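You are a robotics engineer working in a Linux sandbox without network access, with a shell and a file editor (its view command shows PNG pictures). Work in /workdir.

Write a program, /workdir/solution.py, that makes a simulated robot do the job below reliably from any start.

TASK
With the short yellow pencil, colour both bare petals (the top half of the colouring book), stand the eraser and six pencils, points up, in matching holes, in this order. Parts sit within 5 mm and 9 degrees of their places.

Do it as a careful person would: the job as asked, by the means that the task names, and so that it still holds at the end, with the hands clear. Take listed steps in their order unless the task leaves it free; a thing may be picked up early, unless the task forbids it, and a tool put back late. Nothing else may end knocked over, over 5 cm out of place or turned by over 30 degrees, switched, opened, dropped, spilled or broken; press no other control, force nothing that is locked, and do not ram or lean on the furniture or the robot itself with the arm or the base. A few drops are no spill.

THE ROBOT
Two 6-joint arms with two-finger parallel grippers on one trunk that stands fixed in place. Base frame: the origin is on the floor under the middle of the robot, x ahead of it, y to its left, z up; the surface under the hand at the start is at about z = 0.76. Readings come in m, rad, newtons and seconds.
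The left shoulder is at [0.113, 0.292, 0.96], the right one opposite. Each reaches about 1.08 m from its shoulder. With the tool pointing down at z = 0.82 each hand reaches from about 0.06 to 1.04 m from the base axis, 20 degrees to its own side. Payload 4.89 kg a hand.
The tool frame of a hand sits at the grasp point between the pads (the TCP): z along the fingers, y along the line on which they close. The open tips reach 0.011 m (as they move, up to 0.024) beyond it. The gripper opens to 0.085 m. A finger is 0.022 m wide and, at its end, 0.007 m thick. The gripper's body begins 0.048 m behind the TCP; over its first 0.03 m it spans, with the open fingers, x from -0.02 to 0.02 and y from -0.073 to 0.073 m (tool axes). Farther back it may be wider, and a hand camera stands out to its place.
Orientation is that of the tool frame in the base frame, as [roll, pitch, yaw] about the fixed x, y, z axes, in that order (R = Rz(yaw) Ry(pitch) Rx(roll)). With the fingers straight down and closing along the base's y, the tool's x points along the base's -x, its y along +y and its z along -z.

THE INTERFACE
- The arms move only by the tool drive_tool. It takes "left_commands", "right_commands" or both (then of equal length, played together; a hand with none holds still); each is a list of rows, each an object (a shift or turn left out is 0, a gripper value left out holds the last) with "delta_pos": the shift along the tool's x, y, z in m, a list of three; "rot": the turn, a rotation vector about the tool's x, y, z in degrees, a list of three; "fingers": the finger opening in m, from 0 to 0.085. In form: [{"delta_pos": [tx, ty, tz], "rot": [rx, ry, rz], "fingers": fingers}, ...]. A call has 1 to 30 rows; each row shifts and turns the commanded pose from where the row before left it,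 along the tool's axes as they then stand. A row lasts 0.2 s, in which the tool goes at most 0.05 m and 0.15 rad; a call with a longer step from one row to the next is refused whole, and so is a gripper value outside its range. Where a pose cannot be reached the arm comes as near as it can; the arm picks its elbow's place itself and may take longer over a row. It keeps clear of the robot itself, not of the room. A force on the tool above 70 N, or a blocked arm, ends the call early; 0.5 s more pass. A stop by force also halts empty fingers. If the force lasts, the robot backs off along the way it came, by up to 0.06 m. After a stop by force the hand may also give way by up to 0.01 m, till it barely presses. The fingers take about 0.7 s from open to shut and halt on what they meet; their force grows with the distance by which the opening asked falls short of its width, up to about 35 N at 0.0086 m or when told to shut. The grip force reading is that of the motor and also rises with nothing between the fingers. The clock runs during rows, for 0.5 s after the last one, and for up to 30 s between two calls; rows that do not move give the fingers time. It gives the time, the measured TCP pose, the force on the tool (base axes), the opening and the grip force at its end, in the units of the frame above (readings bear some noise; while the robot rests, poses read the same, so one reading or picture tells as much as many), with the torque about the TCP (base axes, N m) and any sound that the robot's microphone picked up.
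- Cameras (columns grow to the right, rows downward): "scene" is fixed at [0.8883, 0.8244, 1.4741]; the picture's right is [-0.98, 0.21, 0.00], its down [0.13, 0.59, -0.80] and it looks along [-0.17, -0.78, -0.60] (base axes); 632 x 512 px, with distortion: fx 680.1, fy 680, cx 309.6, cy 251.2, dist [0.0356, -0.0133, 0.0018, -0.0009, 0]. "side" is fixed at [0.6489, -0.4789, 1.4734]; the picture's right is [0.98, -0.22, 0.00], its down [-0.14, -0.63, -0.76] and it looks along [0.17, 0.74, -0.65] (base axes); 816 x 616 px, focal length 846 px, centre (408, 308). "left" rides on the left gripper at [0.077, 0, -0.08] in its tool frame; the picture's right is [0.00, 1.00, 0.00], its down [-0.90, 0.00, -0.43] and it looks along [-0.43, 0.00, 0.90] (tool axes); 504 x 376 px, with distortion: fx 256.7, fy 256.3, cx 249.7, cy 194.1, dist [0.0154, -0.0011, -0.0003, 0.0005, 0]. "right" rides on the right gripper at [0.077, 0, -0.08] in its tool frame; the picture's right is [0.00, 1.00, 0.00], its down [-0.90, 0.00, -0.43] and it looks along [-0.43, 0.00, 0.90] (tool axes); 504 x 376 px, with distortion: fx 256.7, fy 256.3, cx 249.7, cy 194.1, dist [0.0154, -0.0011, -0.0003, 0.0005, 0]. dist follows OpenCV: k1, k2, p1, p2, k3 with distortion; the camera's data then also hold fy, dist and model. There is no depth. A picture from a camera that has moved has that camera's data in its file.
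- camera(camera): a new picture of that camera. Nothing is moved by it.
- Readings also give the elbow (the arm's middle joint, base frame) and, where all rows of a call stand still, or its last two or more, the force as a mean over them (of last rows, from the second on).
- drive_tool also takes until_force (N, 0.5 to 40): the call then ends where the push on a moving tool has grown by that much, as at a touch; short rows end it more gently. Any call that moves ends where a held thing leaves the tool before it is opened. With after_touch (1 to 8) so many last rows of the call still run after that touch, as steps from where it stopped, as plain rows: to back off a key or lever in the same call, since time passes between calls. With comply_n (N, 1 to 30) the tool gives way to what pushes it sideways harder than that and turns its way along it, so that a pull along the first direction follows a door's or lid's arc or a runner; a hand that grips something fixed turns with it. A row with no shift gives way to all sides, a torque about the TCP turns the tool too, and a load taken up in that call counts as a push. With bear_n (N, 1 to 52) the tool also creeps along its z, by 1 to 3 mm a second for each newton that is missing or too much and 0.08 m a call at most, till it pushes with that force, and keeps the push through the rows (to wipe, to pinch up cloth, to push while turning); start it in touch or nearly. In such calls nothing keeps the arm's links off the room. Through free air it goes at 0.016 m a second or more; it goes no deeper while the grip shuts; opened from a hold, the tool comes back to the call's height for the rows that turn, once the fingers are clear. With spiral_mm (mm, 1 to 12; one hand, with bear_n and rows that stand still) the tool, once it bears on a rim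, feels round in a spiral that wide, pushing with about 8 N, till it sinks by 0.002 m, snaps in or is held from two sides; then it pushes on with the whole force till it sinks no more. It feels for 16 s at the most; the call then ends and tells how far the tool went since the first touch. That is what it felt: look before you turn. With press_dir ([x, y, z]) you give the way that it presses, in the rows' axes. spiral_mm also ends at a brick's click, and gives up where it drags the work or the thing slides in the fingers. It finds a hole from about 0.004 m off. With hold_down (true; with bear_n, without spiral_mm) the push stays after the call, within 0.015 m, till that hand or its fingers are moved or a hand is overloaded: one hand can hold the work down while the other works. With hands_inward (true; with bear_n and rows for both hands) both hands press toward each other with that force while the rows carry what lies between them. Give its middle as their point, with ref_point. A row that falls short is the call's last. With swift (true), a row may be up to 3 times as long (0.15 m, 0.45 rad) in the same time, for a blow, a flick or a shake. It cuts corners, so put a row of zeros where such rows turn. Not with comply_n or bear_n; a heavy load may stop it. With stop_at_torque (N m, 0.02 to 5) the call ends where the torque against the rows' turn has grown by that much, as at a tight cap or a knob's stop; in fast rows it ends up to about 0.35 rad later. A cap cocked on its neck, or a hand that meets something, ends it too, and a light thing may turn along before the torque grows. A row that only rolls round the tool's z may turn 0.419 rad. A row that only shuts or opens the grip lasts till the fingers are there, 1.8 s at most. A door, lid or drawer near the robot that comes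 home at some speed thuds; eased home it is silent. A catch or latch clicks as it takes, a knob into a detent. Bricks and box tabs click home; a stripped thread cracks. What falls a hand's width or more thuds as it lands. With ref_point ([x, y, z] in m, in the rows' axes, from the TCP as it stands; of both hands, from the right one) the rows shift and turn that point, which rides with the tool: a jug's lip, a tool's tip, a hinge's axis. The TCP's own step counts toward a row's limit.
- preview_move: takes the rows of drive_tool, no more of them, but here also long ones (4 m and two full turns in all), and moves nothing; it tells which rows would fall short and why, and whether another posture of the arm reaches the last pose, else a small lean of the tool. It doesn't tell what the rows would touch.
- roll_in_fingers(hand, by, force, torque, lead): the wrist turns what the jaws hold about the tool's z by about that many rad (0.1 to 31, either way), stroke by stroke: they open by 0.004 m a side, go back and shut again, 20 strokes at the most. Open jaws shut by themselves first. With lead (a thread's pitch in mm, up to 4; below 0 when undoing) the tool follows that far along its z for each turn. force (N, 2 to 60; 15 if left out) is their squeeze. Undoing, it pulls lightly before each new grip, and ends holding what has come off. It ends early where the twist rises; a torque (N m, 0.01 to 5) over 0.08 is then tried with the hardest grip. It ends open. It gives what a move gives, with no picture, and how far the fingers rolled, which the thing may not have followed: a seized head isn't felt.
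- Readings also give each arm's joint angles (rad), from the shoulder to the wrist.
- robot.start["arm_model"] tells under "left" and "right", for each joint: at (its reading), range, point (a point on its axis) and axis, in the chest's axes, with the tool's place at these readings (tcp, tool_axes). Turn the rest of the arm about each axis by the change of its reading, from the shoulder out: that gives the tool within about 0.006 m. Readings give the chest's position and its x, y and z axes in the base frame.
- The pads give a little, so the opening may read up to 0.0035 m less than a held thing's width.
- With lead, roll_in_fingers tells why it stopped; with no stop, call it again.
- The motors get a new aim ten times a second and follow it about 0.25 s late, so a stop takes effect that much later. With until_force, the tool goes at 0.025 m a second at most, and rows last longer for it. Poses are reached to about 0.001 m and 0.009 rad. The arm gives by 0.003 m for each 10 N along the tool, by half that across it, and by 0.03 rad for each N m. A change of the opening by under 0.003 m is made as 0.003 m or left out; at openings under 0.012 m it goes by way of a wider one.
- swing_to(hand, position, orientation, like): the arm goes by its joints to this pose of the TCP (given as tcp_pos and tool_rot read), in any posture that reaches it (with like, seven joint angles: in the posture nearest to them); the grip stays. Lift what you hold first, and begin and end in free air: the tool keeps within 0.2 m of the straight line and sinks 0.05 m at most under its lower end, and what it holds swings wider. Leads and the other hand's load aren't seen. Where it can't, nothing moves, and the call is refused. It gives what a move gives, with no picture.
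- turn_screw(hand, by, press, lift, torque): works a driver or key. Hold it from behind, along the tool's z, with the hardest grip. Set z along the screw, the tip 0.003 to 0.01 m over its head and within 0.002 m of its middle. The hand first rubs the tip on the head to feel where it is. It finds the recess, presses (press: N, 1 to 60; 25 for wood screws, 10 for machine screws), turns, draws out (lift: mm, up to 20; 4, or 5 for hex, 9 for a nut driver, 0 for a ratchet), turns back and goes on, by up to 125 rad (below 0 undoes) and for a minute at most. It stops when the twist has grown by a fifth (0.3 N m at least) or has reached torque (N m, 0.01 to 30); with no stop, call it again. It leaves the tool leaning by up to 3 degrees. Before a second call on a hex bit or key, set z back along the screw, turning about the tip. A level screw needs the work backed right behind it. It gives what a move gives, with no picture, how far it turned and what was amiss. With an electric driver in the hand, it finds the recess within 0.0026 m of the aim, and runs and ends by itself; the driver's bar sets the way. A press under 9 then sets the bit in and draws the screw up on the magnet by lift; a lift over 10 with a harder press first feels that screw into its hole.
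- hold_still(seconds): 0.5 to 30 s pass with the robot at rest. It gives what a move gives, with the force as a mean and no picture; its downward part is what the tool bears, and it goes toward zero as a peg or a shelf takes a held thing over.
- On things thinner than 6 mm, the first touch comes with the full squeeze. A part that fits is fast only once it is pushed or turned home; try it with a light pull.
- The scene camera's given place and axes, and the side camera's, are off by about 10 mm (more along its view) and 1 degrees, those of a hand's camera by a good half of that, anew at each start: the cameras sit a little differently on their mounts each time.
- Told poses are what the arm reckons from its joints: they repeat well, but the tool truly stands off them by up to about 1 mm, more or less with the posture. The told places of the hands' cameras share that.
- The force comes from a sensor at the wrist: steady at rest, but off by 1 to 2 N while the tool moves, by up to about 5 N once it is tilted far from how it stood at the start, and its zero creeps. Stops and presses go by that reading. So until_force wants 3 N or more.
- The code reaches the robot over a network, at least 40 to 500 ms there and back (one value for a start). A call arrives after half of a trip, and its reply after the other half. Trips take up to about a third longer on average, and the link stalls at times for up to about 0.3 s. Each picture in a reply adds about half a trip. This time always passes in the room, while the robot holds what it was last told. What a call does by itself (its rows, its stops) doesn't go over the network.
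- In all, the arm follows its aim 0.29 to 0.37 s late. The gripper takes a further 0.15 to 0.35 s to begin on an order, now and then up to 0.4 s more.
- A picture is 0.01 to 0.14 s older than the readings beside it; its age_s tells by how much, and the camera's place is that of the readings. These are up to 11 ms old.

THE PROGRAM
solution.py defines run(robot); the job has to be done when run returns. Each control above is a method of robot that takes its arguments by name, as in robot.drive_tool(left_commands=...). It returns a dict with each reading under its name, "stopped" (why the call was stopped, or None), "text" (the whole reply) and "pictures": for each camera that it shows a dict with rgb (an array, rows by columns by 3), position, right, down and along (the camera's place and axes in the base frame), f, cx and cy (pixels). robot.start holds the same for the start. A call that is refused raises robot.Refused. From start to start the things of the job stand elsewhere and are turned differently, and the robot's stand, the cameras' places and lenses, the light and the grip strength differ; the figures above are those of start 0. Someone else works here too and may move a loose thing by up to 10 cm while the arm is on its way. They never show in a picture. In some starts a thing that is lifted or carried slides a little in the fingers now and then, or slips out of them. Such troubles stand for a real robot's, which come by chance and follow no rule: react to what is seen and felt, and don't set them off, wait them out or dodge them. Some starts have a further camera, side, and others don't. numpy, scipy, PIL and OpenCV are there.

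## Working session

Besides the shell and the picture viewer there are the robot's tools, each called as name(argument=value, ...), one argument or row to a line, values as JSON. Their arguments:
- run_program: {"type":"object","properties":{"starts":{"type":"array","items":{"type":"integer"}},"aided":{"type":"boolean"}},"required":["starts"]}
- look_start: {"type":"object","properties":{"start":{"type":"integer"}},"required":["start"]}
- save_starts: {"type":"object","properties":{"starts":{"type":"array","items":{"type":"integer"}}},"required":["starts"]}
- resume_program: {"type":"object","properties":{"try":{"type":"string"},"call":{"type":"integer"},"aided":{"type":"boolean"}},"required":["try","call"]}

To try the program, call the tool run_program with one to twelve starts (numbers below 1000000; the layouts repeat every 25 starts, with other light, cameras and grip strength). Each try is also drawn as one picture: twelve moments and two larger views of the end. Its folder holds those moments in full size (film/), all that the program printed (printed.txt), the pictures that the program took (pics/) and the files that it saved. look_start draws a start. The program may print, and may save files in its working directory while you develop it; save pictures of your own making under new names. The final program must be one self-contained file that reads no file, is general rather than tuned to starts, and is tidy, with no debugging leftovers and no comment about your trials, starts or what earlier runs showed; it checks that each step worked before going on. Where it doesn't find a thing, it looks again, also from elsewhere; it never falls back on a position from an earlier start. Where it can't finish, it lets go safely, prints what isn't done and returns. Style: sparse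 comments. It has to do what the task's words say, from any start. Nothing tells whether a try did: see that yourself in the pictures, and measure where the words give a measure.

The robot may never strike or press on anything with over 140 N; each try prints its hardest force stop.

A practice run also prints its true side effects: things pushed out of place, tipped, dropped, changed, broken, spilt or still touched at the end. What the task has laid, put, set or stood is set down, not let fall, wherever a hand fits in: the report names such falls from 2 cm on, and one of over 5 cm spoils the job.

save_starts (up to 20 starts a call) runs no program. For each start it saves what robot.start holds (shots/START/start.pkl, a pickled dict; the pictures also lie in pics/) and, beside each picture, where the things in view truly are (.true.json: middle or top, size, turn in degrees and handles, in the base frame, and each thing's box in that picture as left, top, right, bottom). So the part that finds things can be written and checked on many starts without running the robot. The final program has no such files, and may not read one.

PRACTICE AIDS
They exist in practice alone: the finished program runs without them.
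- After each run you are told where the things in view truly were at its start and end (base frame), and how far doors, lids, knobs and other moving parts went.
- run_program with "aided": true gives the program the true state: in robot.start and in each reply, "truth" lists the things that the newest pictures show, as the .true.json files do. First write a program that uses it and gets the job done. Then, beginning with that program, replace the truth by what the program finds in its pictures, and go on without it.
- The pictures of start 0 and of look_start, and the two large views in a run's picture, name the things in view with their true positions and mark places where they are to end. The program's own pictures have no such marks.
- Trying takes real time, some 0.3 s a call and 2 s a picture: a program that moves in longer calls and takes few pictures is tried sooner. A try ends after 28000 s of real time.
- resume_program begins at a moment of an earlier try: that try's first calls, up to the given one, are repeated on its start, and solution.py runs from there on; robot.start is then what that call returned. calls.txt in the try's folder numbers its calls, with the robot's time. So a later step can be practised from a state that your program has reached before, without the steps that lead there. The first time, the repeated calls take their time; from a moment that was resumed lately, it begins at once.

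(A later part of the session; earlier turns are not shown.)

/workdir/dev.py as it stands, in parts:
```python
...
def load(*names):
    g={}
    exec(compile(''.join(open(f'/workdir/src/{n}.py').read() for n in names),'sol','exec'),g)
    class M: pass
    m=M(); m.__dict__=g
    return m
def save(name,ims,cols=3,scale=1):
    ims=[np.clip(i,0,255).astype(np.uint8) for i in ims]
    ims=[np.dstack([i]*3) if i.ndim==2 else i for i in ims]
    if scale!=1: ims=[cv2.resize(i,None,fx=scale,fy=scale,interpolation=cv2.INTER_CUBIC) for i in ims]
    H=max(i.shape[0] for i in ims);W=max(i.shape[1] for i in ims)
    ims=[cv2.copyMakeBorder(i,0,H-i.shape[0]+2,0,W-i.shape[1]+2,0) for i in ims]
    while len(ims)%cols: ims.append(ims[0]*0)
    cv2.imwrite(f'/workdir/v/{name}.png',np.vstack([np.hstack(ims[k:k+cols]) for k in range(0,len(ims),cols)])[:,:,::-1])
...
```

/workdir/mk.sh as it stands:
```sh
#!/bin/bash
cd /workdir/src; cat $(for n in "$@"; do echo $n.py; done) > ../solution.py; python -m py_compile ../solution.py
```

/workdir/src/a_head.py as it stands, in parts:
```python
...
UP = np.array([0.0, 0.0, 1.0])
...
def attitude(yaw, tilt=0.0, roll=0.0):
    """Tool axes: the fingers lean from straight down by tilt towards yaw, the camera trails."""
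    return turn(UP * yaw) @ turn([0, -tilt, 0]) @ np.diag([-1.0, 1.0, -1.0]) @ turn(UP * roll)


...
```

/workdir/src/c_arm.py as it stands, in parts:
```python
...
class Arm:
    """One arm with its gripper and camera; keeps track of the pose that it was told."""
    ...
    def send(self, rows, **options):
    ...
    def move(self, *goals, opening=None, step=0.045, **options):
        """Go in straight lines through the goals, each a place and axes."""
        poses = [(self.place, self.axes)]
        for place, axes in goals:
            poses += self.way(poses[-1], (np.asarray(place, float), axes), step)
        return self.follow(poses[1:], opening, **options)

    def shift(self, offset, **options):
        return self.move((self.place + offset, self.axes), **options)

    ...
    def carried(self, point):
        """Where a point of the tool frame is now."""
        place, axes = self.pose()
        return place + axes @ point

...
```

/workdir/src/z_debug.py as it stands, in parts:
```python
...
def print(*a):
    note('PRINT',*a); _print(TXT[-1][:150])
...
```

```bash
cd /workdir; grep -v " F \[" runs/015_start0/trace.txt | cut -c1-190 | tail -75; tail -5 runs/015_start0/printed.txt
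```

```text
t1249   spot red # # -> True ([0.7766 0.1555 0.7635],-0.2622,1.1218,0.8446)
t1249   spot red # # -> True ([0.7765 0.1556 0.7635],-0.2632,1.1502,0.8676)
t1256   lower left 0.0857 -> False at [0.7771 0.1555 0.8137] F[ 0.9  0.5 -1.1] w0.0160
t1261   lower left 0.0400 -> True at [0.7767 0.1556 0.7848] F[ 1.2  0.2 -0.7] w0.0160
t1262   grip left 0 -> 0.0080 at [0.7767 0.1556 0.7848] F[ 0.9  0.3 -1.1] w0.0080
t1264 > lay left [0.6145 0.5058 0.76  ] -0.0212
t1272   lower left 0.0350 -> True at [0.6148 0.5057 0.7847] F[ 0.6  0.1 -0.3] w0.0080 butt [0.5708 0.5066 0.7639]
t1274   grip left 0.0160 -> 0.0163 at [0.6148 0.5057 0.7847] F[ 0.9  0.3 -1. ] w0.0163 butt [0.5708 0.5067 0.7639]
t1275 > upend red
t1275   > pick left red . 0.8500
t1275     best_grasp left red -> G(0.018,0,-45) 
t1279     TRUE [0.613, 0.505, 0.763] yaw -1.0 tilt 0 [0.76, 0.767] view 158
t1279     spot red # # -> True ([0.6137 0.5058 0.7635],-0.0230,1.2524,1.0101)
t1279     spot red # # -> True ([0.6136 0.5059 0.7635],-0.0200,1.2849,1.0351)
t1284     lower left 0.0350 -> False at [0.6411 0.5053 0.8143] F[ 0.6 -1.3 -1. ] w0.0160
t1288     lower left 0.0400 -> True at [0.6416 0.5051 0.7852] F[ 0.  -1.7 -0.5] w0.0160
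t1290     grip left 0 -> 0.0080 at [0.6416 0.5051 0.7853] F[ 0.5 -1.6 -1. ] w0.0080
t1296   TRUE [0.615, 0.505, 0.843] yaw 65.0 tilt 90 [0.799, 0.887] view 159
t1296   silhouette red [0.6144 0.505  0.7998] [0.0014 0.0011 1.    ] -> (1.2743,-0.0008) 
t1302   lower left 0.0250 -> True at [0.5931 0.5057 0.8322] F[ 1.   1.5 -1.4] w0.0080 butt [0.6143 0.5051 0.7607]
t1303   grip left 0.0190 -> 0.0195 at [0.593  0.5057 0.8322] F[ 0.5  1.4 -1.8] w0.0195 butt [0.6142 0.5051 0.7607]
t1306   TRUE [0.614, 0.504, 0.804] yaw -122.0 tilt 90 [0.76, 0.848] view 160
t1306   silhouette red [0.6143 0.5051 0.7607] [0. 0. 1.] -> (1.4347,-0.0008) 
t1308   grip left 0 -> 0.0067 at [0.6004 0.5132 0.8346] F[ 0.8  2.2 -1.8] w0.0067
t1309   TRUE [0.614, 0.505, 0.844] yaw -127.0 tilt 90 [0.8, 0.888] view 161
t1309   silhouette red [0.6138 0.505  0.8003] [ 0.0027 -0.0021  1.    ] -> (1.1991,-0.0012) 
t1309 > insert red
t1314   TRUE [1.01, 0.226, 0.877] yaw 143.0 tilt 90 [0.833, 0.921] view 162
t1314   refine -> 0.5948 [1.0101 0.1832 0.7983 1.5878]
t1314   silhouette red [1.0103 0.2266 0.8334] [0.0017 0.0019 1.    ] -> (1.3402,-0.0004) 
t1324   lower left 0.0500 -> True at [0.9957 0.235  0.8449] F[ 0.8  2.1 -1.2] w0.0067 butt [1.0089 0.2258 0.771 ]
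t1325   grip left 0.0120 -> 0.0122 at [0.9957 0.235  0.8449] F[ 0.6  2.  -1.9] w0.0122 butt [1.0089 0.2258 0.771 ]
t1327   TRUE [1.009, 0.225, 0.814] yaw 140.0 tilt 90 [0.77, 0.858] view 163
t1327   silhouette red [1.0094 0.2265 0.7983] [0. 0. 1.] -> (0.7551,-0.0004) 
t1327 best_grasp left yellow -> G(0.000,0,0) 
t1327 > pick left yellow .
t1327   best_grasp left yellow -> G(0.000,0,0) 
t1332   TRUE [0.622, -0.056, 0.763] yaw 23.0 tilt 0 [0.76, 0.767] view 164
t1332   spot yellow # # -> True ([ 0.6244 -0.0543  0.7635],0.4039,1.1224,0.8640)
t1332   spot yellow # # -> True ([ 0.6243 -0.0543  0.7635],0.4039,1.1477,0.8821)
t1338   lower left 0.0857 -> False at [ 0.624  -0.0546  0.8143] F[ 1.   0.4 -1.4] w0.0160
t1343   lower left 0.0400 -> True at [ 0.6243 -0.055   0.7849] F[ 0.1  0.6 -0.3] w0.0160
t1345   grip left 0 -> 0.0080 at [ 0.6243 -0.055   0.7849] F[ 0.7  0.5 -1.4] w0.0080
t1346 > lay left [0.6145 0.5058 0.76  ] -0.0212
t1356   lower left 0.0350 -> True at [0.6146 0.5054 0.7845] F[ 0.8  0.5 -0.8] w0.0080 butt [0.5706 0.5062 0.7637]
t1357   grip left 0.0160 -> 0.0163 at [0.6146 0.5054 0.7845] F[ 0.9  0.4 -1. ] w0.0163 butt [0.5706 0.5062 0.7637]
t1358 > upend yellow
t1358   > pick left yellow . 0.8500
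t1358     best_grasp left yellow -> G(0.018,0,-45) 
t1362     TRUE [0.613, 0.505, 0.763] yaw -1.0 tilt 0 [0.76, 0.767] view 165
t1362     spot yellow # # -> True ([0.6131 0.5054 0.7635],-0.0170,1.2612,0.9249)
t1362     spot yellow # # -> True ([0.6135 0.5054 0.7635],-0.0170,1.2797,0.9448)
t1367     lower left 0.0350 -> False at [0.641 0.504 0.815] F[ 0.1 -1.2 -1.2] w0.0160
t1372     lower left 0.0400 -> True at [0.6408 0.5042 0.7854] F[ 0.2 -1.5  0. ] w0.0160
t1373     grip left 0 -> 0.0080 at [0.6408 0.5042 0.7854] F[ 0.4 -1.4 -1.1] w0.0080
t1378   TRUE [0.614, 0.505, 0.843] yaw -127.0 tilt 90 [0.799, 0.887] view 166
t1378   silhouette yellow [0.6137 0.5043 0.8004] [0.0015 0.0032 1.    ] -> (1.0492,-0.0008) 
t1384   lower left 0.0250 -> True at [0.5928 0.5055 0.8323] F[ 0.9  1.6 -1.6] w0.0080 butt [0.6142 0.5047 0.7608]
t1386   grip left 0.0190 -> 0.0195 at [0.5927 0.5055 0.8323] F[ 0.6  1.7 -2.2] w0.0195 butt [0.6141 0.5047 0.7608]
t1388   TRUE [0.614, 0.505, 0.804] yaw 59.0 tilt 90 [0.76, 0.848] view 167
t1388   silhouette yellow [0.6142 0.5047 0.7608] [0. 0. 1.] -> (1.1307,-0.0012) 
t1390   grip left 0 -> 0.0067 at [0.5996 0.5135 0.8349] F[ 0.6  2.  -2. ] w0.0067
t1391   TRUE [0.614, 0.505, 0.844] yaw -68.0 tilt 90 [0.8, 0.888] view 168
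t1391   silhouette yellow [0.6142 0.5047 0.8002] [0.0018 0.0002 1.    ] -> (0.9406,-0.0016) 
t1391 > insert yellow
t1396   TRUE [1.008, 0.246, 0.877] yaw -86.0 tilt 90 [0.833, 0.921] view 169
t1396   refine -> 0.5172 [1.0099 0.1836 0.7983 1.5884]
t1396   silhouette yellow [1.0089 0.2464 0.8342] [-0.0011 -0.0041  1.    ] -> (1.0534,-0.0016) 
t1401   lower left 0.0500 -> True at [0.9946 0.2562 0.8729] F[ 0.9  1.9 -1. ] w0.0067 butt [1.0091 0.2468 0.7989]
t1420   ['the left tool went since the first touch: [-0.0005, -0.0014, -0.0013]']
t1422   lower left 0.0350 -> True at [0.994  0.2546 0.8437] F[ 1.3  3.1 -1.4] w0.0070 butt [1.0094 0.2458 0.7698]
t1423   grip left 0.0120 -> 0.0122 at [0.994  0.2546 0.8437] F[ 1.   2.4 -1.9] w0.0122 butt [1.0094 0.2458 0.7698]
t1425   TRUE [1.009, 0.247, 0.814] yaw -164.0 tilt 90 [0.77, 0.858] view 170
t1425   silhouette yellow [1.0088 0.2469 0.7983] [0. 0. 1.] -> (0.8812,0.0044) 
t1431 PRINT Done.
t635   PRINT right hand: the arm fell short
t711 PRINT colour: the arm fell short
t748 PRINT colour: the arm fell short
t784 PRINT colour: the arm fell short
t1431 PRINT Done.
```

View /workdir/runs/015_start0/film.png

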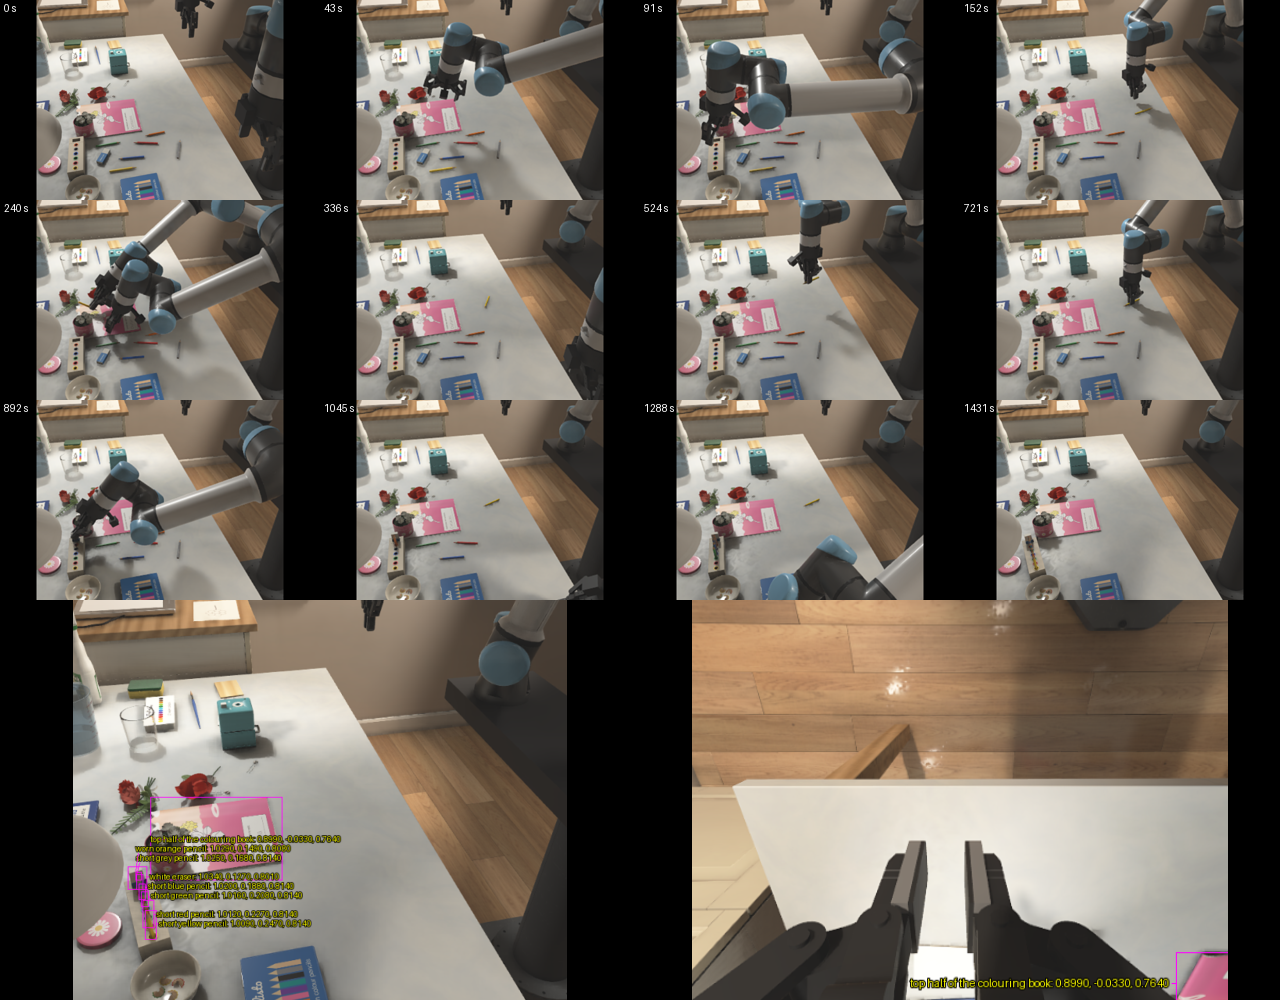

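```bash
cd /workdir; cat > t16.py <<'E'
from dev import *
L=pickle.load(open('runs/015_start0/log.pkl','rb'))['log']
ims=[]
for k in (162,163,169,170):
    e=L[k]; ims.append(e[3]['rgb']); print(k,e[2],e[7])
    for t in e[5]:
        if 'pencil' in t['name'] or 'eraser' in t['name'] or 'holder' in t['name']: print('   ',t['name'],t['centre'],t.get('yaw'),t.get('tilt'))
save('a',ims,2,1.4)
E
python t16.py; tail -12 runs/015_start0/calls.txt | cut -c1-250
```

```text
162 insert red 1314.1
    short yellow pencil [0.622, -0.056, 0.763] 23.0 0
    white eraser [1.012, 0.124, 0.801] -76.0 90
    short red pencil [1.01, 0.226, 0.877] 143.0 90
    short green pencil [1.01, 0.207, 0.814] 113.0 90
    short blue pencil [1.01, 0.186, 0.814] 120.0 90
    short grey pencil [1.011, 0.166, 0.814] 69.0 90
    worn orange pencil [1.011, 0.146, 0.808] 161.0 90
    pencil stand [1.01, 0.183, 0.779] -89.0 0
    pencil shaving [0.995, 0.306, 0.767] -90.0 0
    pencil shaving [0.976, 0.315, 0.767] 120.0 0
    pencil shaving [1.004, 0.324, 0.767] -20.0 0
    pencil shaving [0.985, 0.334, 0.767] 50.0 0
163 insert red 1326.7
    short yellow pencil [0.622, -0.056, 0.763] 23.0 0
    white eraser [1.012, 0.124, 0.801] -75.0 90
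    short red pencil [1.009, 0.225, 0.814] 140.0 90
    short green pencil [1.01, 0.207, 0.814] 89.0 90
    short blue pencil [1.01, 0.186, 0.814] 101.0 90
    short grey pencil [1.011, 0.166, 0.814] 86.0 90
    worn orange pencil [1.011, 0.146, 0.808] 148.0 90
    pencil shaving [0.995, 0.306, 0.767] -90.0 0
    pencil stand [1.01, 0.183, 0.779] -89.0 0
    pencil shaving [0.976, 0.315, 0.767] 120.0 0
    pencil shaving [1.004, 0.324, 0.767] -20.0 0
    pencil shaving [0.985, 0.334, 0.767] 50.0 0
169 insert yellow 1396.0
    short yellow pencil [1.008, 0.246, 0.877] -86.0 90
    white eraser [1.012, 0.124, 0.801] -75.0 90
    short red pencil [1.009, 0.225, 0.814] 140.0 90
    short green pencil [1.01, 0.207, 0.814] 89.0 90
    short blue pencil [1.01, 0.186, 0.814] 101.0 90
    short grey pencil [1.011, 0.166, 0.814] 86.0 90
    worn orange pencil [1.011, 0.146, 0.808] 148.0 90
    pencil stand [1.01, 0.183, 0.779] -89.0 0
    pencil shaving [0.995, 0.306, 0.767] -90.0 0
    pencil shaving [0.976, 0.315, 0.767] 120.0 0
    pencil shaving [1.004, 0.324, 0.767] -20.0 0
    pencil shaving [0.985, 0.334, 0.767] 50.0 0
170 insert yellow 1424.6
    short yellow pencil [1.009, 0.247, 0.814] -164.0 90
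    white eraser [1.034, 0.127, 0.801] -55.0 90
    short red pencil [1.012, 0.227, 0.814] 85.0 90
    short green pencil [1.016, 0.208, 0.814] 99.0 90
    short blue pencil [1.02, 0.188, 0.814] 88.0 90
    short grey pencil [1.025, 0.168, 0.814] 93.0 90
    worn orange pencil [1.029, 0.149, 0.808] 170.0 90
    pencil shaving [0.995, 0.306, 0.767] -90.0 0
    pencil shaving [0.976, 0.315, 0.767] 120.0 0
    pencil shaving [1.004, 0.324, 0.767] -20.0 0
    pencil shaving [0.985, 0.334, 0.767] 50.0 0
    pencil stand [1.021, 0.185, 0.779] -78.0 0
679 1396.0 s drive_tool
680 1396.2 s camera
681 1397.7 s drive_tool
682 1400.8 s drive_tool
683 1420.2 s drive_tool
684 1421.7 s drive_tool
685 1423.2 s drive_tool
686 1424.6 s drive_tool
687 1424.8 s camera
688 1426.3 s drive_tool
689 1429.9 s drive_tool
690 1431.0 s drive_tool
```

View /workdir/v/a.png

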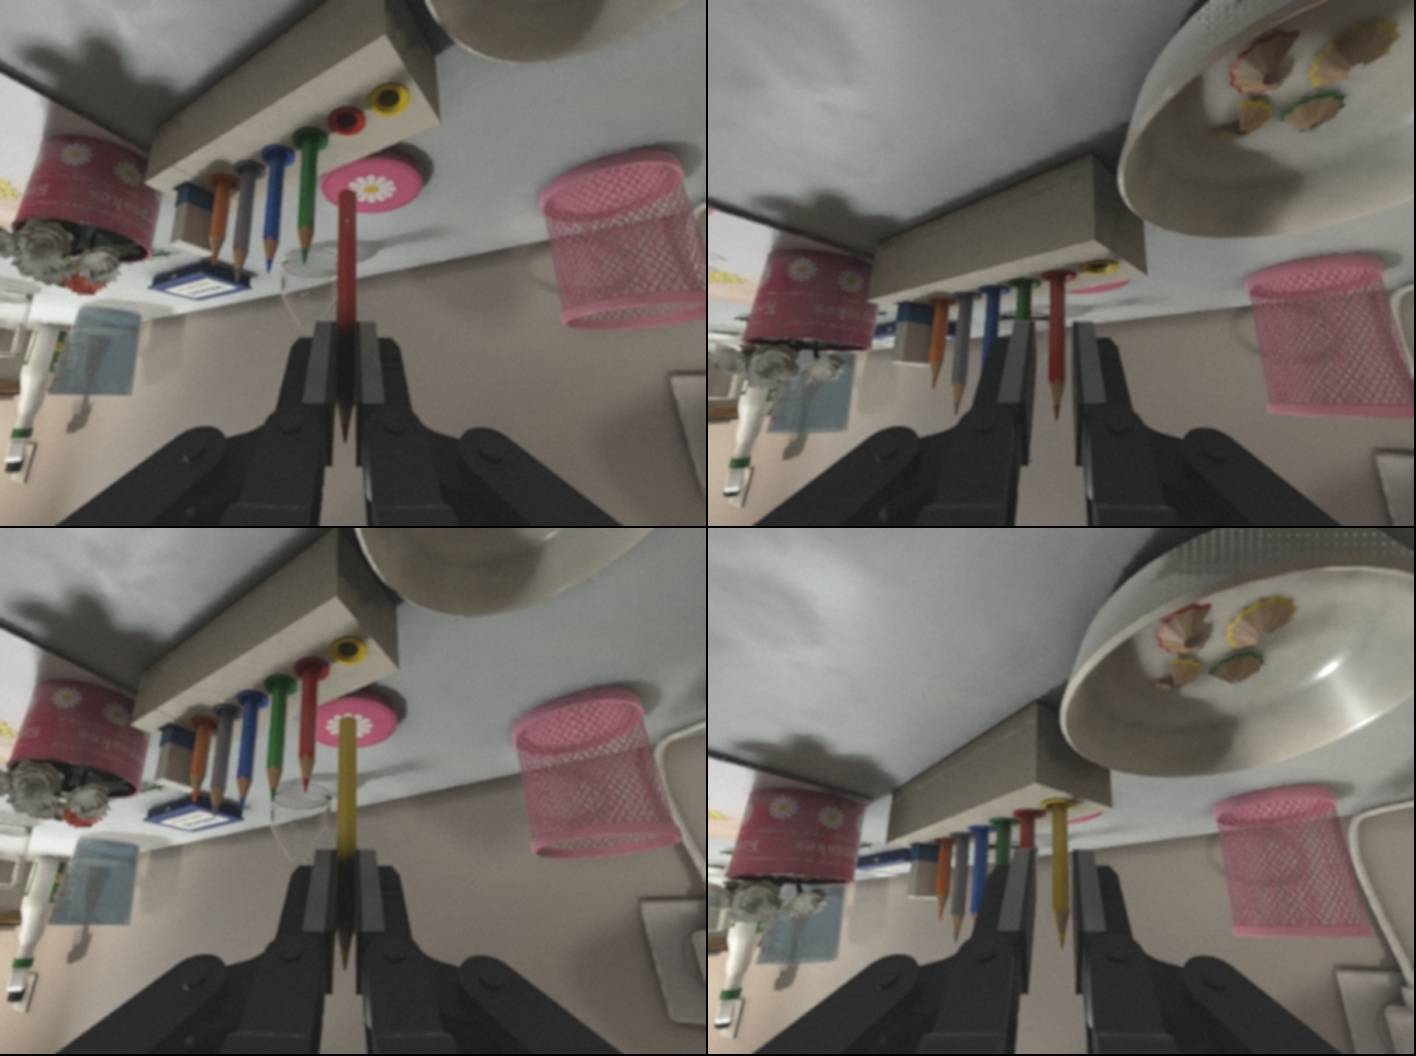

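```bash
cd /workdir; for s in 0 1; do echo == $s; awk '/> insert/{p=1} /> pick|> recover|> lay/{p=0} p' runs/015_start$s/trace.txt | grep -v "TRUE\|grip left\|best_grasp" | sed -E 's/ +/ /g; s/at \[[^]]*\]//; s/lower left//' | cut -c1-130 | head -64; done
```

```text
== 0
t878 > insert sleeve
t883 refine -> 0.7069 [1.0116 0.1834 0.7983 1.5698]
t883 silhouette sleeve [1.012 0.124 0.8339] [-0.0059 -0.0004 1. ] -> (1.2287,-0.0048) 
t893  0.0500 -> True  F[1.5 2.2 0.5] w0.0102 butt [1.0129 0.1243 0.7698]
t896 silhouette sleeve [1.0115 0.1237 0.7983] [0. 0. 1.] -> (0.8246,0.0048) 
t958 > insert orange
t963 refine -> 0.6379 [1.012 0.1832 0.7983 1.5671]
t963 silhouette orange [1.0115 0.1461 0.8323] [0.003 0.0036 1. ] -> (0.9359,-0.0008) 
t972  0.0500 -> True  F[1. 1.6 0.3] w0.0067 butt [1.0116 0.1462 0.7709]
t974 silhouette orange [1.0119 0.1465 0.7983] [0. 0. 1.] -> (0.8783,0.0044) 
t1045 > insert grey
t1050 refine -> 0.6810 [1.0117 0.1833 0.7983 1.5671]
t1050 silhouette grey [1.0115 0.1659 0.8327] [0.0014 0.0047 1. ] -> (0.8457,-0.0012) 
t1059  0.0500 -> True  F[ 0.7 1.9 -0.1] w0.0067 butt [1.0113 0.1661 0.7702]
t1062 silhouette grey [1.0116 0.1666 0.7983] [0. 0. 1.] -> (0.5396,-0.0012) 
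t1125 > insert blue
t1130 refine -> 0.6638 [1.012 0.1831 0.7983 1.5675]
t1130 silhouette blue [1.0106 0.1853 0.8341] [-0.0002 0.0059 1. ] -> (1.1390,-0.0012) 
t1134  0.0500 -> True  F[ 0.8 1.9 -1.9] w0.0067 butt [1.0115 0.1856 0.7974]
t1154 ['the left tool went since the first touch: [0.0009, -0.0005, -0.0013]']
t1155  0.0350 -> True  F[ 1.4 2.1 -1.1] w0.0067 butt [1.0124 0.1846 0.7691]
t1158 silhouette blue [1.012 0.1864 0.7983] [0. 0. 1.] -> (0.7462,-0.0016) 
t1228 > insert green
t1233 refine -> 0.6121 [1.0102 0.1834 0.7983 1.5886]
t1233 silhouette green [1.0117 0.2055 0.833 ] [0.001 0.0007 1. ] -> (1.3949,-0.0016) 
t1242  0.0500 -> True  F[ 1. 1.8 -0.7] w0.0067 butt [1.0102 0.2067 0.7713]
t1245 silhouette green [1.0098 0.2067 0.7983] [0. 0. 1.] -> (0.8403,0.0000) 
t1309 > insert red
t1314 refine -> 0.5948 [1.0101 0.1832 0.7983 1.5878]
t1314 silhouette red [1.0103 0.2266 0.8334] [0.0017 0.0019 1. ] -> (1.3402,-0.0004) 
t1324  0.0500 -> True  F[ 0.8 2.1 -1.2] w0.0067 butt [1.0089 0.2258 0.771 ]
t1327 silhouette red [1.0094 0.2265 0.7983] [0. 0. 1.] -> (0.7551,-0.0004) 
t1391 > insert yellow
t1396 refine -> 0.5172 [1.0099 0.1836 0.7983 1.5884]
t1396 silhouette yellow [1.0089 0.2464 0.8342] [-0.0011 -0.0041 1. ] -> (1.0534,-0.0016) 
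t1401  0.0500 -> True  F[ 0.9 1.9 -1. ] w0.0067 butt [1.0091 0.2468 0.7989]
t1420 ['the left tool went since the first touch: [-0.0005, -0.0014, -0.0013]']
t1422  0.0350 -> True  F[ 1.3 3.1 -1.4] w0.0070 butt [1.0094 0.2458 0.7698]
t1425 silhouette yellow [1.0088 0.2469 0.7983] [0. 0. 1.] -> (0.8812,0.0044) 
t1431 PRINT Done.
== 1
t1034 > insert sleeve
t1040 refine -> 0.6897 [ 0.9114 -0.0178 0.7988 1.5729]
t1040 silhouette sleeve [ 0.9135 -0.0766 0.8341] [-0.0019 0.0027 1. ] -> (1.1487,-0.0044) 
t1050  0.0500 -> True  F[ 1.7 -0.6 -0.8] w0.0105 butt [ 0.9132 -0.0767 0.7693]
t1053 silhouette sleeve [ 0.9115 -0.0775 0.7988] [0. 0. 1.] -> (0.6460,-0.0060) 
t1112 > insert orange
t1116 refine -> 0.5776 [ 0.9119 -0.0173 0.7988 1.5618]
t1116 silhouette orange [ 0.9111 -0.0552 0.8333] [0.0018 0.0019 1. ] -> (0.8048,-0.0008) 
t1121  0.0500 -> True  F[ 1.3 -0.2 -1.9] w0.0066 butt [ 0.9116 -0.0545 0.7985]
t1140 ['the left tool went since the first touch: [-0.0053, -0.0039, -0.001]']
t1141  0.0350 -> True  F[ 1.2 -0.1 -2.4] w0.0066 butt [ 0.9071 -0.0587 0.7704]
t1144 silhouette orange [ 0.9116 -0.054 0.7988] [0. 0. 1.] -> (0.9740,0.0092) 
t1207 > insert grey
t1212 refine -> 0.2672 [ 0.9102 -0.0208 0.7988 1.5376]
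t1212 silhouette grey [ 0.9122 -0.0334 0.8312] [ 0.0033 -0.0046 1. ] -> (0.5227,0.0000) 
t1216  0.0500 -> True  F[ 0.6 0.5 -1.6] w0.0066 butt [ 0.9126 -0.0333 0.7988]
t1233 ['the left tool went since the first touch: [0.0007, -0.0002, -0.0025]']
t1234  0.0350 -> True  F[ 3.2 1.8 -2.4] w0.0073 butt [ 0.9143 -0.0326 0.7965]
t1252 ['the left tool went since the first touch: [0.0062, -0.0006, -0.0019]']
t1253  0.0350 -> True  F[ 1. 0.5 -1.8] w0.0066 butt [ 0.9204 -0.0323 0.7943]
t1253 PRINT stow: the grey pencil did not go into its hole
t1294 > insert grey
t1299 refine -> 0.2241 [ 0.91 -0.0201 0.7988 1.5698]
t1299 silhouette grey [ 0.9118 -0.0336 0.8348] [0.0014 0.0047 1. ] -> (0.5262,-0.0008) 
t1305  0.0500 -> True  F[ 0.7 0.7 -1.6] w0.0066 butt [ 0.9117 -0.0349 0.7998]
t1322 ['the left tool went since the first touch: [0.0001, 0.0001, -0.0012]']
t1323  0.0350 -> True  F[ 0.6 1.8 -1.6] w0.0066 butt [ 0.9119 -0.0355 0.7984]
t1341 ['the left tool went since the first touch: [0.0007, -0.0077, -0.0013]']
t1342  0.0350 -> True  F[ 1.1 2.1 -0.9] w0.0066 butt [ 0.9121 -0.044 0.7971]
t1342 PRINT stow: the grey pencil did not go into its hole
t1383 > insert grey
t1388 refine -> 0.2155 [ 0.9108 -0.0208 0.7988 1.5669]
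t1388 silhouette grey [ 0.9111 -0.0334 0.8337] [-0.0006 0.0018 1. ] -> (0.5031,-0.0016) 
t1393  0.0500 -> True  F[ 0.5 1.2 -1.9] w0.0066 butt [ 0.9116 -0.0342 0.7999]
t1410 ['the left tool went since the first touch: [0.0003, -0.0002, -0.0012]']
t1412  0.0350 -> True  F[ 0.8 1.5 -1.7] w0.0073 butt [ 0.9117 -0.0348 0.7987]
t1429 ['the left tool went since the first touch: [0.0059, 0.0019, -0.002]']
t1430  0.0350 -> True  F[ 0.5 2.5 -0.3] w0.0066 butt [ 0.9167 -0.0343 0.7966]
t1430 PRINT stow: the grey pencil did not go into its hole
t1471 > insert grey
t1476 refine -> 0.2931 [ 0.9102 -0.0209 0.7988 1.5648]
t1476 silhouette grey [ 0.9116 -0.0345 0.8336] [0.0047 0.0059 1. ] -> (0.4848,-0.0008) 
t1482  0.0500 -> True  F[ 0.3 0.9 -1.6] w0.0066 butt [ 0.9108 -0.0347 0.7987]
t1497 STOP stopped in row 2 (left hand): it sank and bears again, or is held from two sides; the commanded pose is now th  F[ 0.9 
t1497 ['the left tool went since the first touch: [-0.003, -0.004, -0.0298]']
t1498  0.0350 -> True  F[ 1.3 1.6 -2.1] w0.0066 butt [ 0.9078 -0.039 0.769 ]
t1502 silhouette grey [ 0.9118 -0.034 0.7988] [0. 0. 1.] -> (0.6671,0.0196) 
t1561 > insert blue
t1566 refine -> 0.2500 [ 0.9099 -0.0206 0.7988 1.5531]
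t1566 silhouette blue [ 0.9117 -0.014 0.8321] [0.0034 0.0024 1. ] -> (0.9382,-0.0020) 
t1571  0.0500 -> True  F[ 0.6 0.9 -1.6] w0.0066 butt [ 0.9119 -0.0146 0.8002]
t1588 ['the left tool went since the first touch: [0.0, -0.0006, -0.0012]']
t1590  0.0350 -> True  F[ 0.7 2. -1.2] w0.0073 butt [ 0.9121 -0.0147 0.7989]
t1607 ['the left tool went since the first touch: [0.0046, -0.0042, -0.0014]']
t1608  0.0350 -> True  F[ 0.5 1.9 -1.5] w0.0066 butt [ 0.9152 -0.0205 0.7969]
t1608 PRINT stow: the blue pencil did not go into its hole
t1649 > insert blue
t1654 refine -> 0.2155 [ 0.9121 -0.0178 0.7988 1.5604]
t1654 silhouette blue [ 0.9098 -0.0165 0.8335] [0.0002 0.003 1. ] -> (0.9545,-0.0004) 
t1658  0.0500 -> True  F[ 0.6 1.1 -1.5] w0.0066 butt [ 0.912 -0.0147 0.7989]
t1675 ['the left tool went since the first touch: [0.0, 0.0, -0.0011]']
t1676  0.0350 -> True  F[ 0.5 1.7 -1.8] w0.0073 butt [ 0.912 -0.0155 0.7978]
t1694 ['the left tool went since the first touch: [0.0054, 0.0001, -0.0019]']
t1695  0.0350 -> True  F[ 0.9 0.8 -2. ] w0.0066 butt [ 0.9181 -0.0162 0.7956]
```

```bash
cd /workdir; cat > src/e12.py <<'E'

def run(robot):
    np.set_printoptions(precision=2,suppress=True,linewidth=170)
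    arm=Arm(robot,'left'); rng=np.random.default_rng(0)
    axes=attitude(-0.6,np.radians(45)); butt=axes.T@np.array([0.014,-0.009,-0.075])
    T=np.array([0.88,0.16,0.90]); out=[]
    def err(t): return ((arm.carried(butt)-t)*1000)[:2]
    for mode in 'ABCD':
      for k in range(4):
        t=T+np.r_[rng.uniform(-.02,.02,2),0]
        arm.move((t+np.r_[rng.uniform(-.03,.03,2),0.04]-axes@butt,attitude(-0.6+rng.uniform(-.2,.2),0.785+rng.uniform(-.1,.1))),(t+UP*0.035-axes@butt,axes))
        t0=arm.reading['time']
        arm.move((t+UP*0.006-axes@butt,axes),step=0.015); E=[err(t)]
        if mode=='B':
            for _ in range(3):
                arm.shift(-np.r_[err(t),0]/1000); E.append(err(t))
        if mode=='C':
            c=np.zeros(3)
            for i in range(3):
                p=t+c-axes@butt
                arm.move((p+[0.003,0.003,0.012],axes),(p+UP*0.008,axes),(p+UP*0.003,axes),step=0.006); E.append(err(t)); c-=np.r_[err(t),0]/1000
        if mode=='D':
            for _ in range(3):
                arm.shift(-np.r_[err(t),0]/1000-UP*0.0015); E.append(err(t))
        arm.shift(-UP*(arm.place+axes@butt-t)[2],step=0.0012,until_force=3.5); E.append(err(t))
        out.append('%s %s %.1fs'%(mode,' '.join(str(e) for e in E),arm.reading['time']-t0))
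    open('out.txt','w').write('\n'.join(out))
E
./mk.sh a_head b_view c_arm e12
```

```text
(no output)
```

run_program(
  starts=[1],
)

```text
start 1: the program ran to its end; ended at 112 s after 84 calls; force stops 0; side effects: none; picture: runs/016_start1/film.png
truly, at the start (base frame, m): short yellow pencil middle [0.612, -0.134, 0.763], turned 122.0 degrees; top half of the colouring book middle [0.796, -0.231, 0.764], turned to -0.0 degrees (shut 0.0, open 178.0); white eraser middle [0.609, 0.13, 0.766], turned 142.0 degrees; short red pencil middle [0.718, 0.032, 0.763], turned -16.0 degrees; short green pencil middle [0.844, -0.029, 0.763], turned -120.0 degrees; short blue pencil middle [0.784, 0.04, 0.763], turned -89.0 degrees; short grey pencil middle [0.604, -0.003, 0.763], turned 100.0 degrees; worn orange pencil middle [0.78, -0.083, 0.765], turned -58.0 degrees; pencil tin lid middle [0.723, 0.19, 0.778], turned to -0.0 degrees (shut 0.0, open 112.0); rubber stamp middle [0.71, 0.39, 0.798], turned -82.0 degrees; blue pencil tin middle [0.725, 0.19, 0.768], turned -90.0 degrees; pearl hair pin middle [0.693, -0.452, 0.763], turned -20.0 degrees; pearl hair pin middle [0.782, -0.361, 0.763], turned -90.0 degrees; sharpener switch middle [0.742, -0.572, 0.87], slid to 0.0 (shut 0.0, open 0.016); white fabric blossom middle [0.792, -0.431, 0.769], turned -90.0 degrees; red fabric rose middle [0.832, -0.389, 0.783], turned -90.0 degrees
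truly, at the end (base frame, m): short yellow pencil middle [0.612, -0.134, 0.763], turned 122.0 degrees; top half of the colouring book middle [0.796, -0.231, 0.764], turned to -0.0 degrees (shut 0.0, open 178.0); white eraser middle [0.609, 0.13, 0.766], turned 142.0 degrees; short red pencil middle [0.718, 0.032, 0.763], turned -16.0 degrees; short green pencil middle [0.844, -0.029, 0.763], turned -120.0 degrees; short blue pencil middle [0.784, 0.04, 0.763], turned -89.0 degrees; short grey pencil middle [0.604, -0.003, 0.763], turned 100.0 degrees; worn orange pencil middle [0.78, -0.083, 0.765], turned -58.0 degrees; glue stick cap middle [1.0, 0.22, 0.84], turned -90.0 degrees; glue stick middle [1.0, 0.22, 0.802], turned -90.0 degrees; white dish middle [0.89, 0.12, 0.774], turned -90.0 degrees; pencil shaving middle [0.885, 0.134, 0.767], turned 50.0 degrees; pencil shaving middle [0.904, 0.124, 0.767], turned -20.0 degrees; pencil shaving middle [0.876, 0.115, 0.767], turned 120.0 degrees; pencil shaving middle [0.895, 0.106, 0.767], turned -90.0 degrees; pencil tin lid middle [0.723, 0.19, 0.778], turned to -0.0 degrees (shut 0.0, open 112.0)
truly, parts that move: top half of the colouring book turns from 0 (shut) to 178 (open) degrees: -0 at the start, -0 to -0 on the way, -0 at the end; pencil tin lid turns from 0 (shut) to 112 (open) degrees: -0 at the start, -0 to -0 on the way, -0 at the end; sharpener switch slides from 0 (shut) to 16 (open) mm: 0 at the start, 0 to 0 on the way, 0 at the end
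```

```bash
cd /workdir; cat runs/016_start1/out.txt
```

```text
A [-0.07  0.11] [0.13 0.21] 2.9s
A [-0.04  0.83] [0.04 0.9 ] 3.0s
A [0.61 0.32] [0.59 0.42] 2.9s
A [0.31 0.08] [0.21 0.18] 2.9s
B [ 0.52 -0.07] [ 0.52 -0.07] [-0.58 -0.37] [0.02 0.93] [-0.18  0.83] 6.1s
B [ 0.98 -0.42] [-0.52  0.38] [-0.02 -0.82] [0.54 0.63] [0.28 0.58] 5.7s
B [ 0.48 -0.15] [ 0.48 -0.15] [0.28 0.65] [-0.32 -0.65] [-0.22 -0.55] 6.0s
B [ 0.29 -0.71] [-0.11  0.39] [-0.11  0.39] [-0.11  0.39] [ 0.39 -0.71] 6.0s
C [ 0.31 -0.7 ] [ 0.31 -0.5 ] [ 0.31 -0.2 ] [ 0.01 -0.  ] [0.21 0.2 ] 7.2s
C [ 0.16 -0.41] [ 0.28 -0.48] [ 0.68 -0.48] [-0.22  0.12] [-0.32  0.12] 7.2s
C [-0.19 -0.88] [ 0.21 -0.78] [-0.19  0.52] [ 0.11 -0.58] [ 0.41 -0.58] 7.2s
C [-0.14 -0.56] [ 0.06 -0.36] [ 0.26 -0.16] [-0.44 -0.1 ] [-0.34 -0.3 ] 7.2s
D [-0.22 -0.85] [-0.54  0.12] [0.63 0.71] [-0.2  -0.83] [-0.2  -0.63] 5.2s
D [-0.13 -0.77] [ 0.77 -0.27] [-0.43  0.43] [-0.53  0.33] [-0.13 -0.47] 5.2s
D [-0.42 -0.67] [-0.32  0.33] [-0.12  0.03] [-0.32  0.13] [-0.02 -0.67] 5.2s
D [-0.57 -0.62] [0.13 0.78] [ 0.43 -0.42] [-0.57 -0.62] [-0.97 -0.02] 5.1s
```

```bash
cd /workdir; grep measure_mount runs/015_start*/trace.txt | cut -c1-150; cat > src/e12.py <<'E'

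def run(robot):
    np.set_printoptions(precision=4,suppress=True,linewidth=170)
    arm=Arm(robot,'left')
    axes=attitude(-0.6,np.radians(45)); butt=axes.T@np.array([0.014,-0.009,-0.075])
    T=np.array([0.88,0.16,0.90]); out=[]
    arm.move((T-axes@butt,axes))
    for d in ([0,0.00025,0],[0,-0.00025,0],[0.00025,0,0],[0,0,-0.0004]):
        for k in range(12):
            arm.send([{'delta_pos':(axes.T@d).tolist()}])
            out.append('%s %s'%(np.round((arm.carried(butt)-T)*1000,1),np.array(arm.reading['left_joint angles'])))
        out.append('')
    open('out.txt','w').write('\n'.join(out))
E
./mk.sh a_head b_view c_arm e12
```

```text
runs/015_start0/trace.txt:t29   measure_mount [ 0.8545 -0.0442  0.76  ] -> (0.1392,#) (10, array([-0.0056,  0.0048,  0.0057, -0.0048,  0.0022, -0.0019
runs/015_start0/trace.txt:t80   measure_mount [ 0.8545 -0.0442  0.76  ] -> (0.1576,#) (17, array([-0.0027,  0.0017,  0.0057,  0.0037, -0.0051, -0.0015
runs/015_start1/trace.txt:t28   measure_mount [ 0.7598 -0.2297  0.76  ] -> (0.1599,#) (10, array([ 0.0045, -0.0011, -0.0033, -0.0047,  0.0049, -0.0042
runs/015_start1/trace.txt:t70   measure_mount [ 0.7598 -0.2297  0.76  ] -> (0.1993,#) (17, array([-0.0021, -0.0003,  0.0074, -0.0043,  0.0004,  0.0043
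```

run_program(
  starts=[1],
)

```text
start 1: the program ran to its end; ended at 49 s after 49 calls; force stops 0; side effects: none; picture: runs/017_start1/film.png
truly, at the start (base frame, m): short yellow pencil middle [0.612, -0.134, 0.763], turned 122.0 degrees; top half of the colouring book middle [0.796, -0.231, 0.764], turned to -0.0 degrees (shut 0.0, open 178.0); white eraser middle [0.609, 0.13, 0.766], turned 142.0 degrees; short red pencil middle [0.718, 0.032, 0.763], turned -16.0 degrees; short green pencil middle [0.844, -0.029, 0.763], turned -120.0 degrees; short blue pencil middle [0.784, 0.04, 0.763], turned -89.0 degrees; short grey pencil middle [0.604, -0.003, 0.763], turned 100.0 degrees; worn orange pencil middle [0.78, -0.083, 0.765], turned -58.0 degrees; pencil tin lid middle [0.723, 0.19, 0.778], turned to -0.0 degrees (shut 0.0, open 112.0); rubber stamp middle [0.71, 0.39, 0.798], turned -82.0 degrees; blue pencil tin middle [0.725, 0.19, 0.768], turned -90.0 degrees; pearl hair pin middle [0.693, -0.452, 0.763], turned -20.0 degrees; pearl hair pin middle [0.782, -0.361, 0.763], turned -90.0 degrees; sharpener switch middle [0.742, -0.572, 0.87], slid to 0.0 (shut 0.0, open 0.016); white fabric blossom middle [0.792, -0.431, 0.769], turned -90.0 degrees; red fabric rose middle [0.832, -0.389, 0.783], turned -90.0 degrees
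truly, at the end (base frame, m): short yellow pencil middle [0.612, -0.134, 0.763], turned 122.0 degrees; top half of the colouring book middle [0.796, -0.231, 0.764], turned to -0.0 degrees (shut 0.0, open 178.0); white eraser middle [0.609, 0.13, 0.766], turned 142.0 degrees; short red pencil middle [0.718, 0.032, 0.763], turned -16.0 degrees; short green pencil middle [0.844, -0.029, 0.763], turned -120.0 degrees; short blue pencil middle [0.784, 0.04, 0.763], turned -89.0 degrees; short grey pencil middle [0.604, -0.003, 0.763], turned 100.0 degrees; worn orange pencil middle [0.78, -0.083, 0.765], turned -58.0 degrees; glue stick cap middle [1.0, 0.22, 0.84], turned -90.0 degrees; white dish middle [0.89, 0.12, 0.774], turned -90.0 degrees; pencil shaving middle [0.885, 0.134, 0.767], turned 50.0 degrees; pencil shaving middle [0.876, 0.115, 0.767], turned 120.0 degrees; pencil shaving middle [0.904, 0.124, 0.767], turned -20.0 degrees; pencil shaving middle [0.895, 0.106, 0.767], turned -90.0 degrees; glue stick middle [1.0, 0.22, 0.802], turned -90.0 degrees; pencil tin lid middle [0.723, 0.19, 0.778], turned to -0.0 degrees (shut 0.0, open 112.0)
truly, parts that move: top half of the colouring book turns from 0 (shut) to 178 (open) degrees: -0 at the start, -0 to -0 on the way, -0 at the end; pencil tin lid turns from 0 (shut) to 112 (open) degrees: -0 at the start, -0 to -0 on the way, -0 at the end; sharpener switch slides from 0 (shut) to 16 (open) mm: 0 at the start, 0 to 0 on the way, 0 at the end
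```

```bash
cd /workdir; cat runs/017_start1/out.txt
```

```text
[0.3 0.8 0. ] [ 0.028  0.668  0.     1.475  2.843  1.176 -0.426]
[0.3 0.7 0.2] [ 0.03   0.667  0.     1.475  2.843  1.176 -0.426]
[0.3 0.7 0.2] [ 0.028  0.667  0.     1.475  2.843  1.176 -0.426]
[-0.   1.7  0.3] [ 0.028  0.667  0.     1.477  2.845  1.176 -0.428]
[-0.   1.5  0.1] [ 0.028  0.667  0.     1.477  2.845  1.176 -0.428]
[-0.   1.5  0.2] [ 0.028  0.667  0.     1.477  2.845  1.176 -0.428]
[-0.   1.5  0.1] [ 0.028  0.667  0.     1.477  2.845  1.176 -0.428]
[-0.2  2.4  0.1] [ 0.026  0.665  0.     1.48   2.845  1.176 -0.428]
[-0.2  2.3  0.1] [ 0.026  0.665  0.     1.48   2.845  1.176 -0.428]
[ 0.6  2.6 -0.2] [ 0.026  0.667  0.     1.477  2.843  1.175 -0.429]
[ 0.6  2.5 -0.2] [ 0.026  0.667  0.     1.477  2.843  1.175 -0.429]
[0.4 3.8 0.1] [ 0.024  0.667  0.     1.478  2.843  1.175 -0.429]

[0.4 3.8 0.1] [ 0.024  0.665  0.     1.478  2.843  1.175 -0.429]
[ 0.7  2.6 -0.2] [ 0.026  0.667  0.     1.477  2.843  1.175 -0.429]
[ 0.8  2.7 -0.2] [ 0.026  0.667  0.     1.477  2.843  1.175 -0.429]
[ 0.8  2.7 -0.1] [ 0.026  0.667  0.     1.477  2.843  1.175 -0.429]
[-0.1  2.4  0. ] [ 0.026  0.665  0.     1.478  2.845  1.176 -0.428]
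[0.4 1.5 0.2] [ 0.028  0.667  0.     1.477  2.843  1.176 -0.428]
[0.4 1.6 0.1] [ 0.028  0.667  0.     1.477  2.845  1.176 -0.428]
[0.4 1.6 0.2] [ 0.028  0.667  0.     1.477  2.845  1.176 -0.428]
[0.4 1.6 0.2] [ 0.028  0.667  0.     1.477  2.845  1.176 -0.428]
[0.4 1.6 0.2] [ 0.028  0.667  0.     1.477  2.845  1.176 -0.428]
[0.5 0.3 0. ] [ 0.03   0.668  0.     1.475  2.843  1.178 -0.426]
[0.5 0.3 0. ] [ 0.03   0.668  0.     1.475  2.843  1.178 -0.426]

[0.5 0.3 0.1] [ 0.03   0.668  0.     1.475  2.843  1.178 -0.426]
[0.5 0.3 0.1] [ 0.03   0.668  0.     1.475  2.843  1.178 -0.426]
[0.5 0.3 0. ] [ 0.03   0.668  0.     1.475  2.843  1.178 -0.426]
[0.5 0.3 0. ] [ 0.03   0.668  0.     1.475  2.843  1.178 -0.426]
[0.5 0.4 0.1] [ 0.03   0.668  0.     1.475  2.843  1.178 -0.426]
[1.5 1.  0. ] [ 0.028  0.67   0.     1.471  2.841  1.176 -0.426]
[1.5 1.  0. ] [ 0.028  0.67   0.     1.471  2.841  1.176 -0.426]
[1.5 0.9 0. ] [ 0.028  0.67   0.     1.471  2.841  1.176 -0.426]
[1.7 0.2 0. ] [ 0.03   0.67   0.     1.47   2.841  1.178 -0.426]
[1.7 0.4 0.1] [ 0.03   0.67   0.     1.47   2.841  1.178 -0.426]
[1.7 0.3 0.1] [ 0.03   0.67   0.     1.47   2.841  1.178 -0.426]
[2.6 0.7 0.4] [ 0.028  0.672  0.     1.468  2.84   1.176 -0.426]

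[2.6 0.6 0.3] [ 0.028  0.672  0.     1.468  2.84   1.176 -0.426]
[ 2.8  0.9 -0.8] [ 0.028  0.674  0.     1.468  2.841  1.176 -0.426]
[ 2.8  0.9 -0.8] [ 0.028  0.674  0.     1.468  2.841  1.176 -0.426]
[ 2.6  1.  -1.9] [ 0.028  0.674  0.     1.47   2.845  1.176 -0.426]
[ 2.6  1.  -2. ] [ 0.028  0.674  0.     1.47   2.845  1.176 -0.426]
[ 2.6  1.  -2. ] [ 0.028  0.674  0.     1.47   2.845  1.176 -0.426]
[ 2.7  0.8 -2.7] [ 0.028  0.675  0.     1.47   2.847  1.176 -0.426]
[ 2.7  0.8 -2.7] [ 0.028  0.675  0.     1.47   2.847  1.176 -0.426]
[ 2.6  0.7 -3.8] [ 0.028  0.677  0.     1.47   2.848  1.176 -0.426]
[ 2.6  0.7 -3.9] [ 0.028  0.677  0.     1.47   2.848  1.176 -0.426]
[ 2.6  1.  -4.9] [ 0.028  0.679  0.     1.471  2.85   1.176 -0.426]
[ 2.6  1.1 -5. ] [ 0.028  0.679  0.     1.471  2.85   1.176 -0.426]
```

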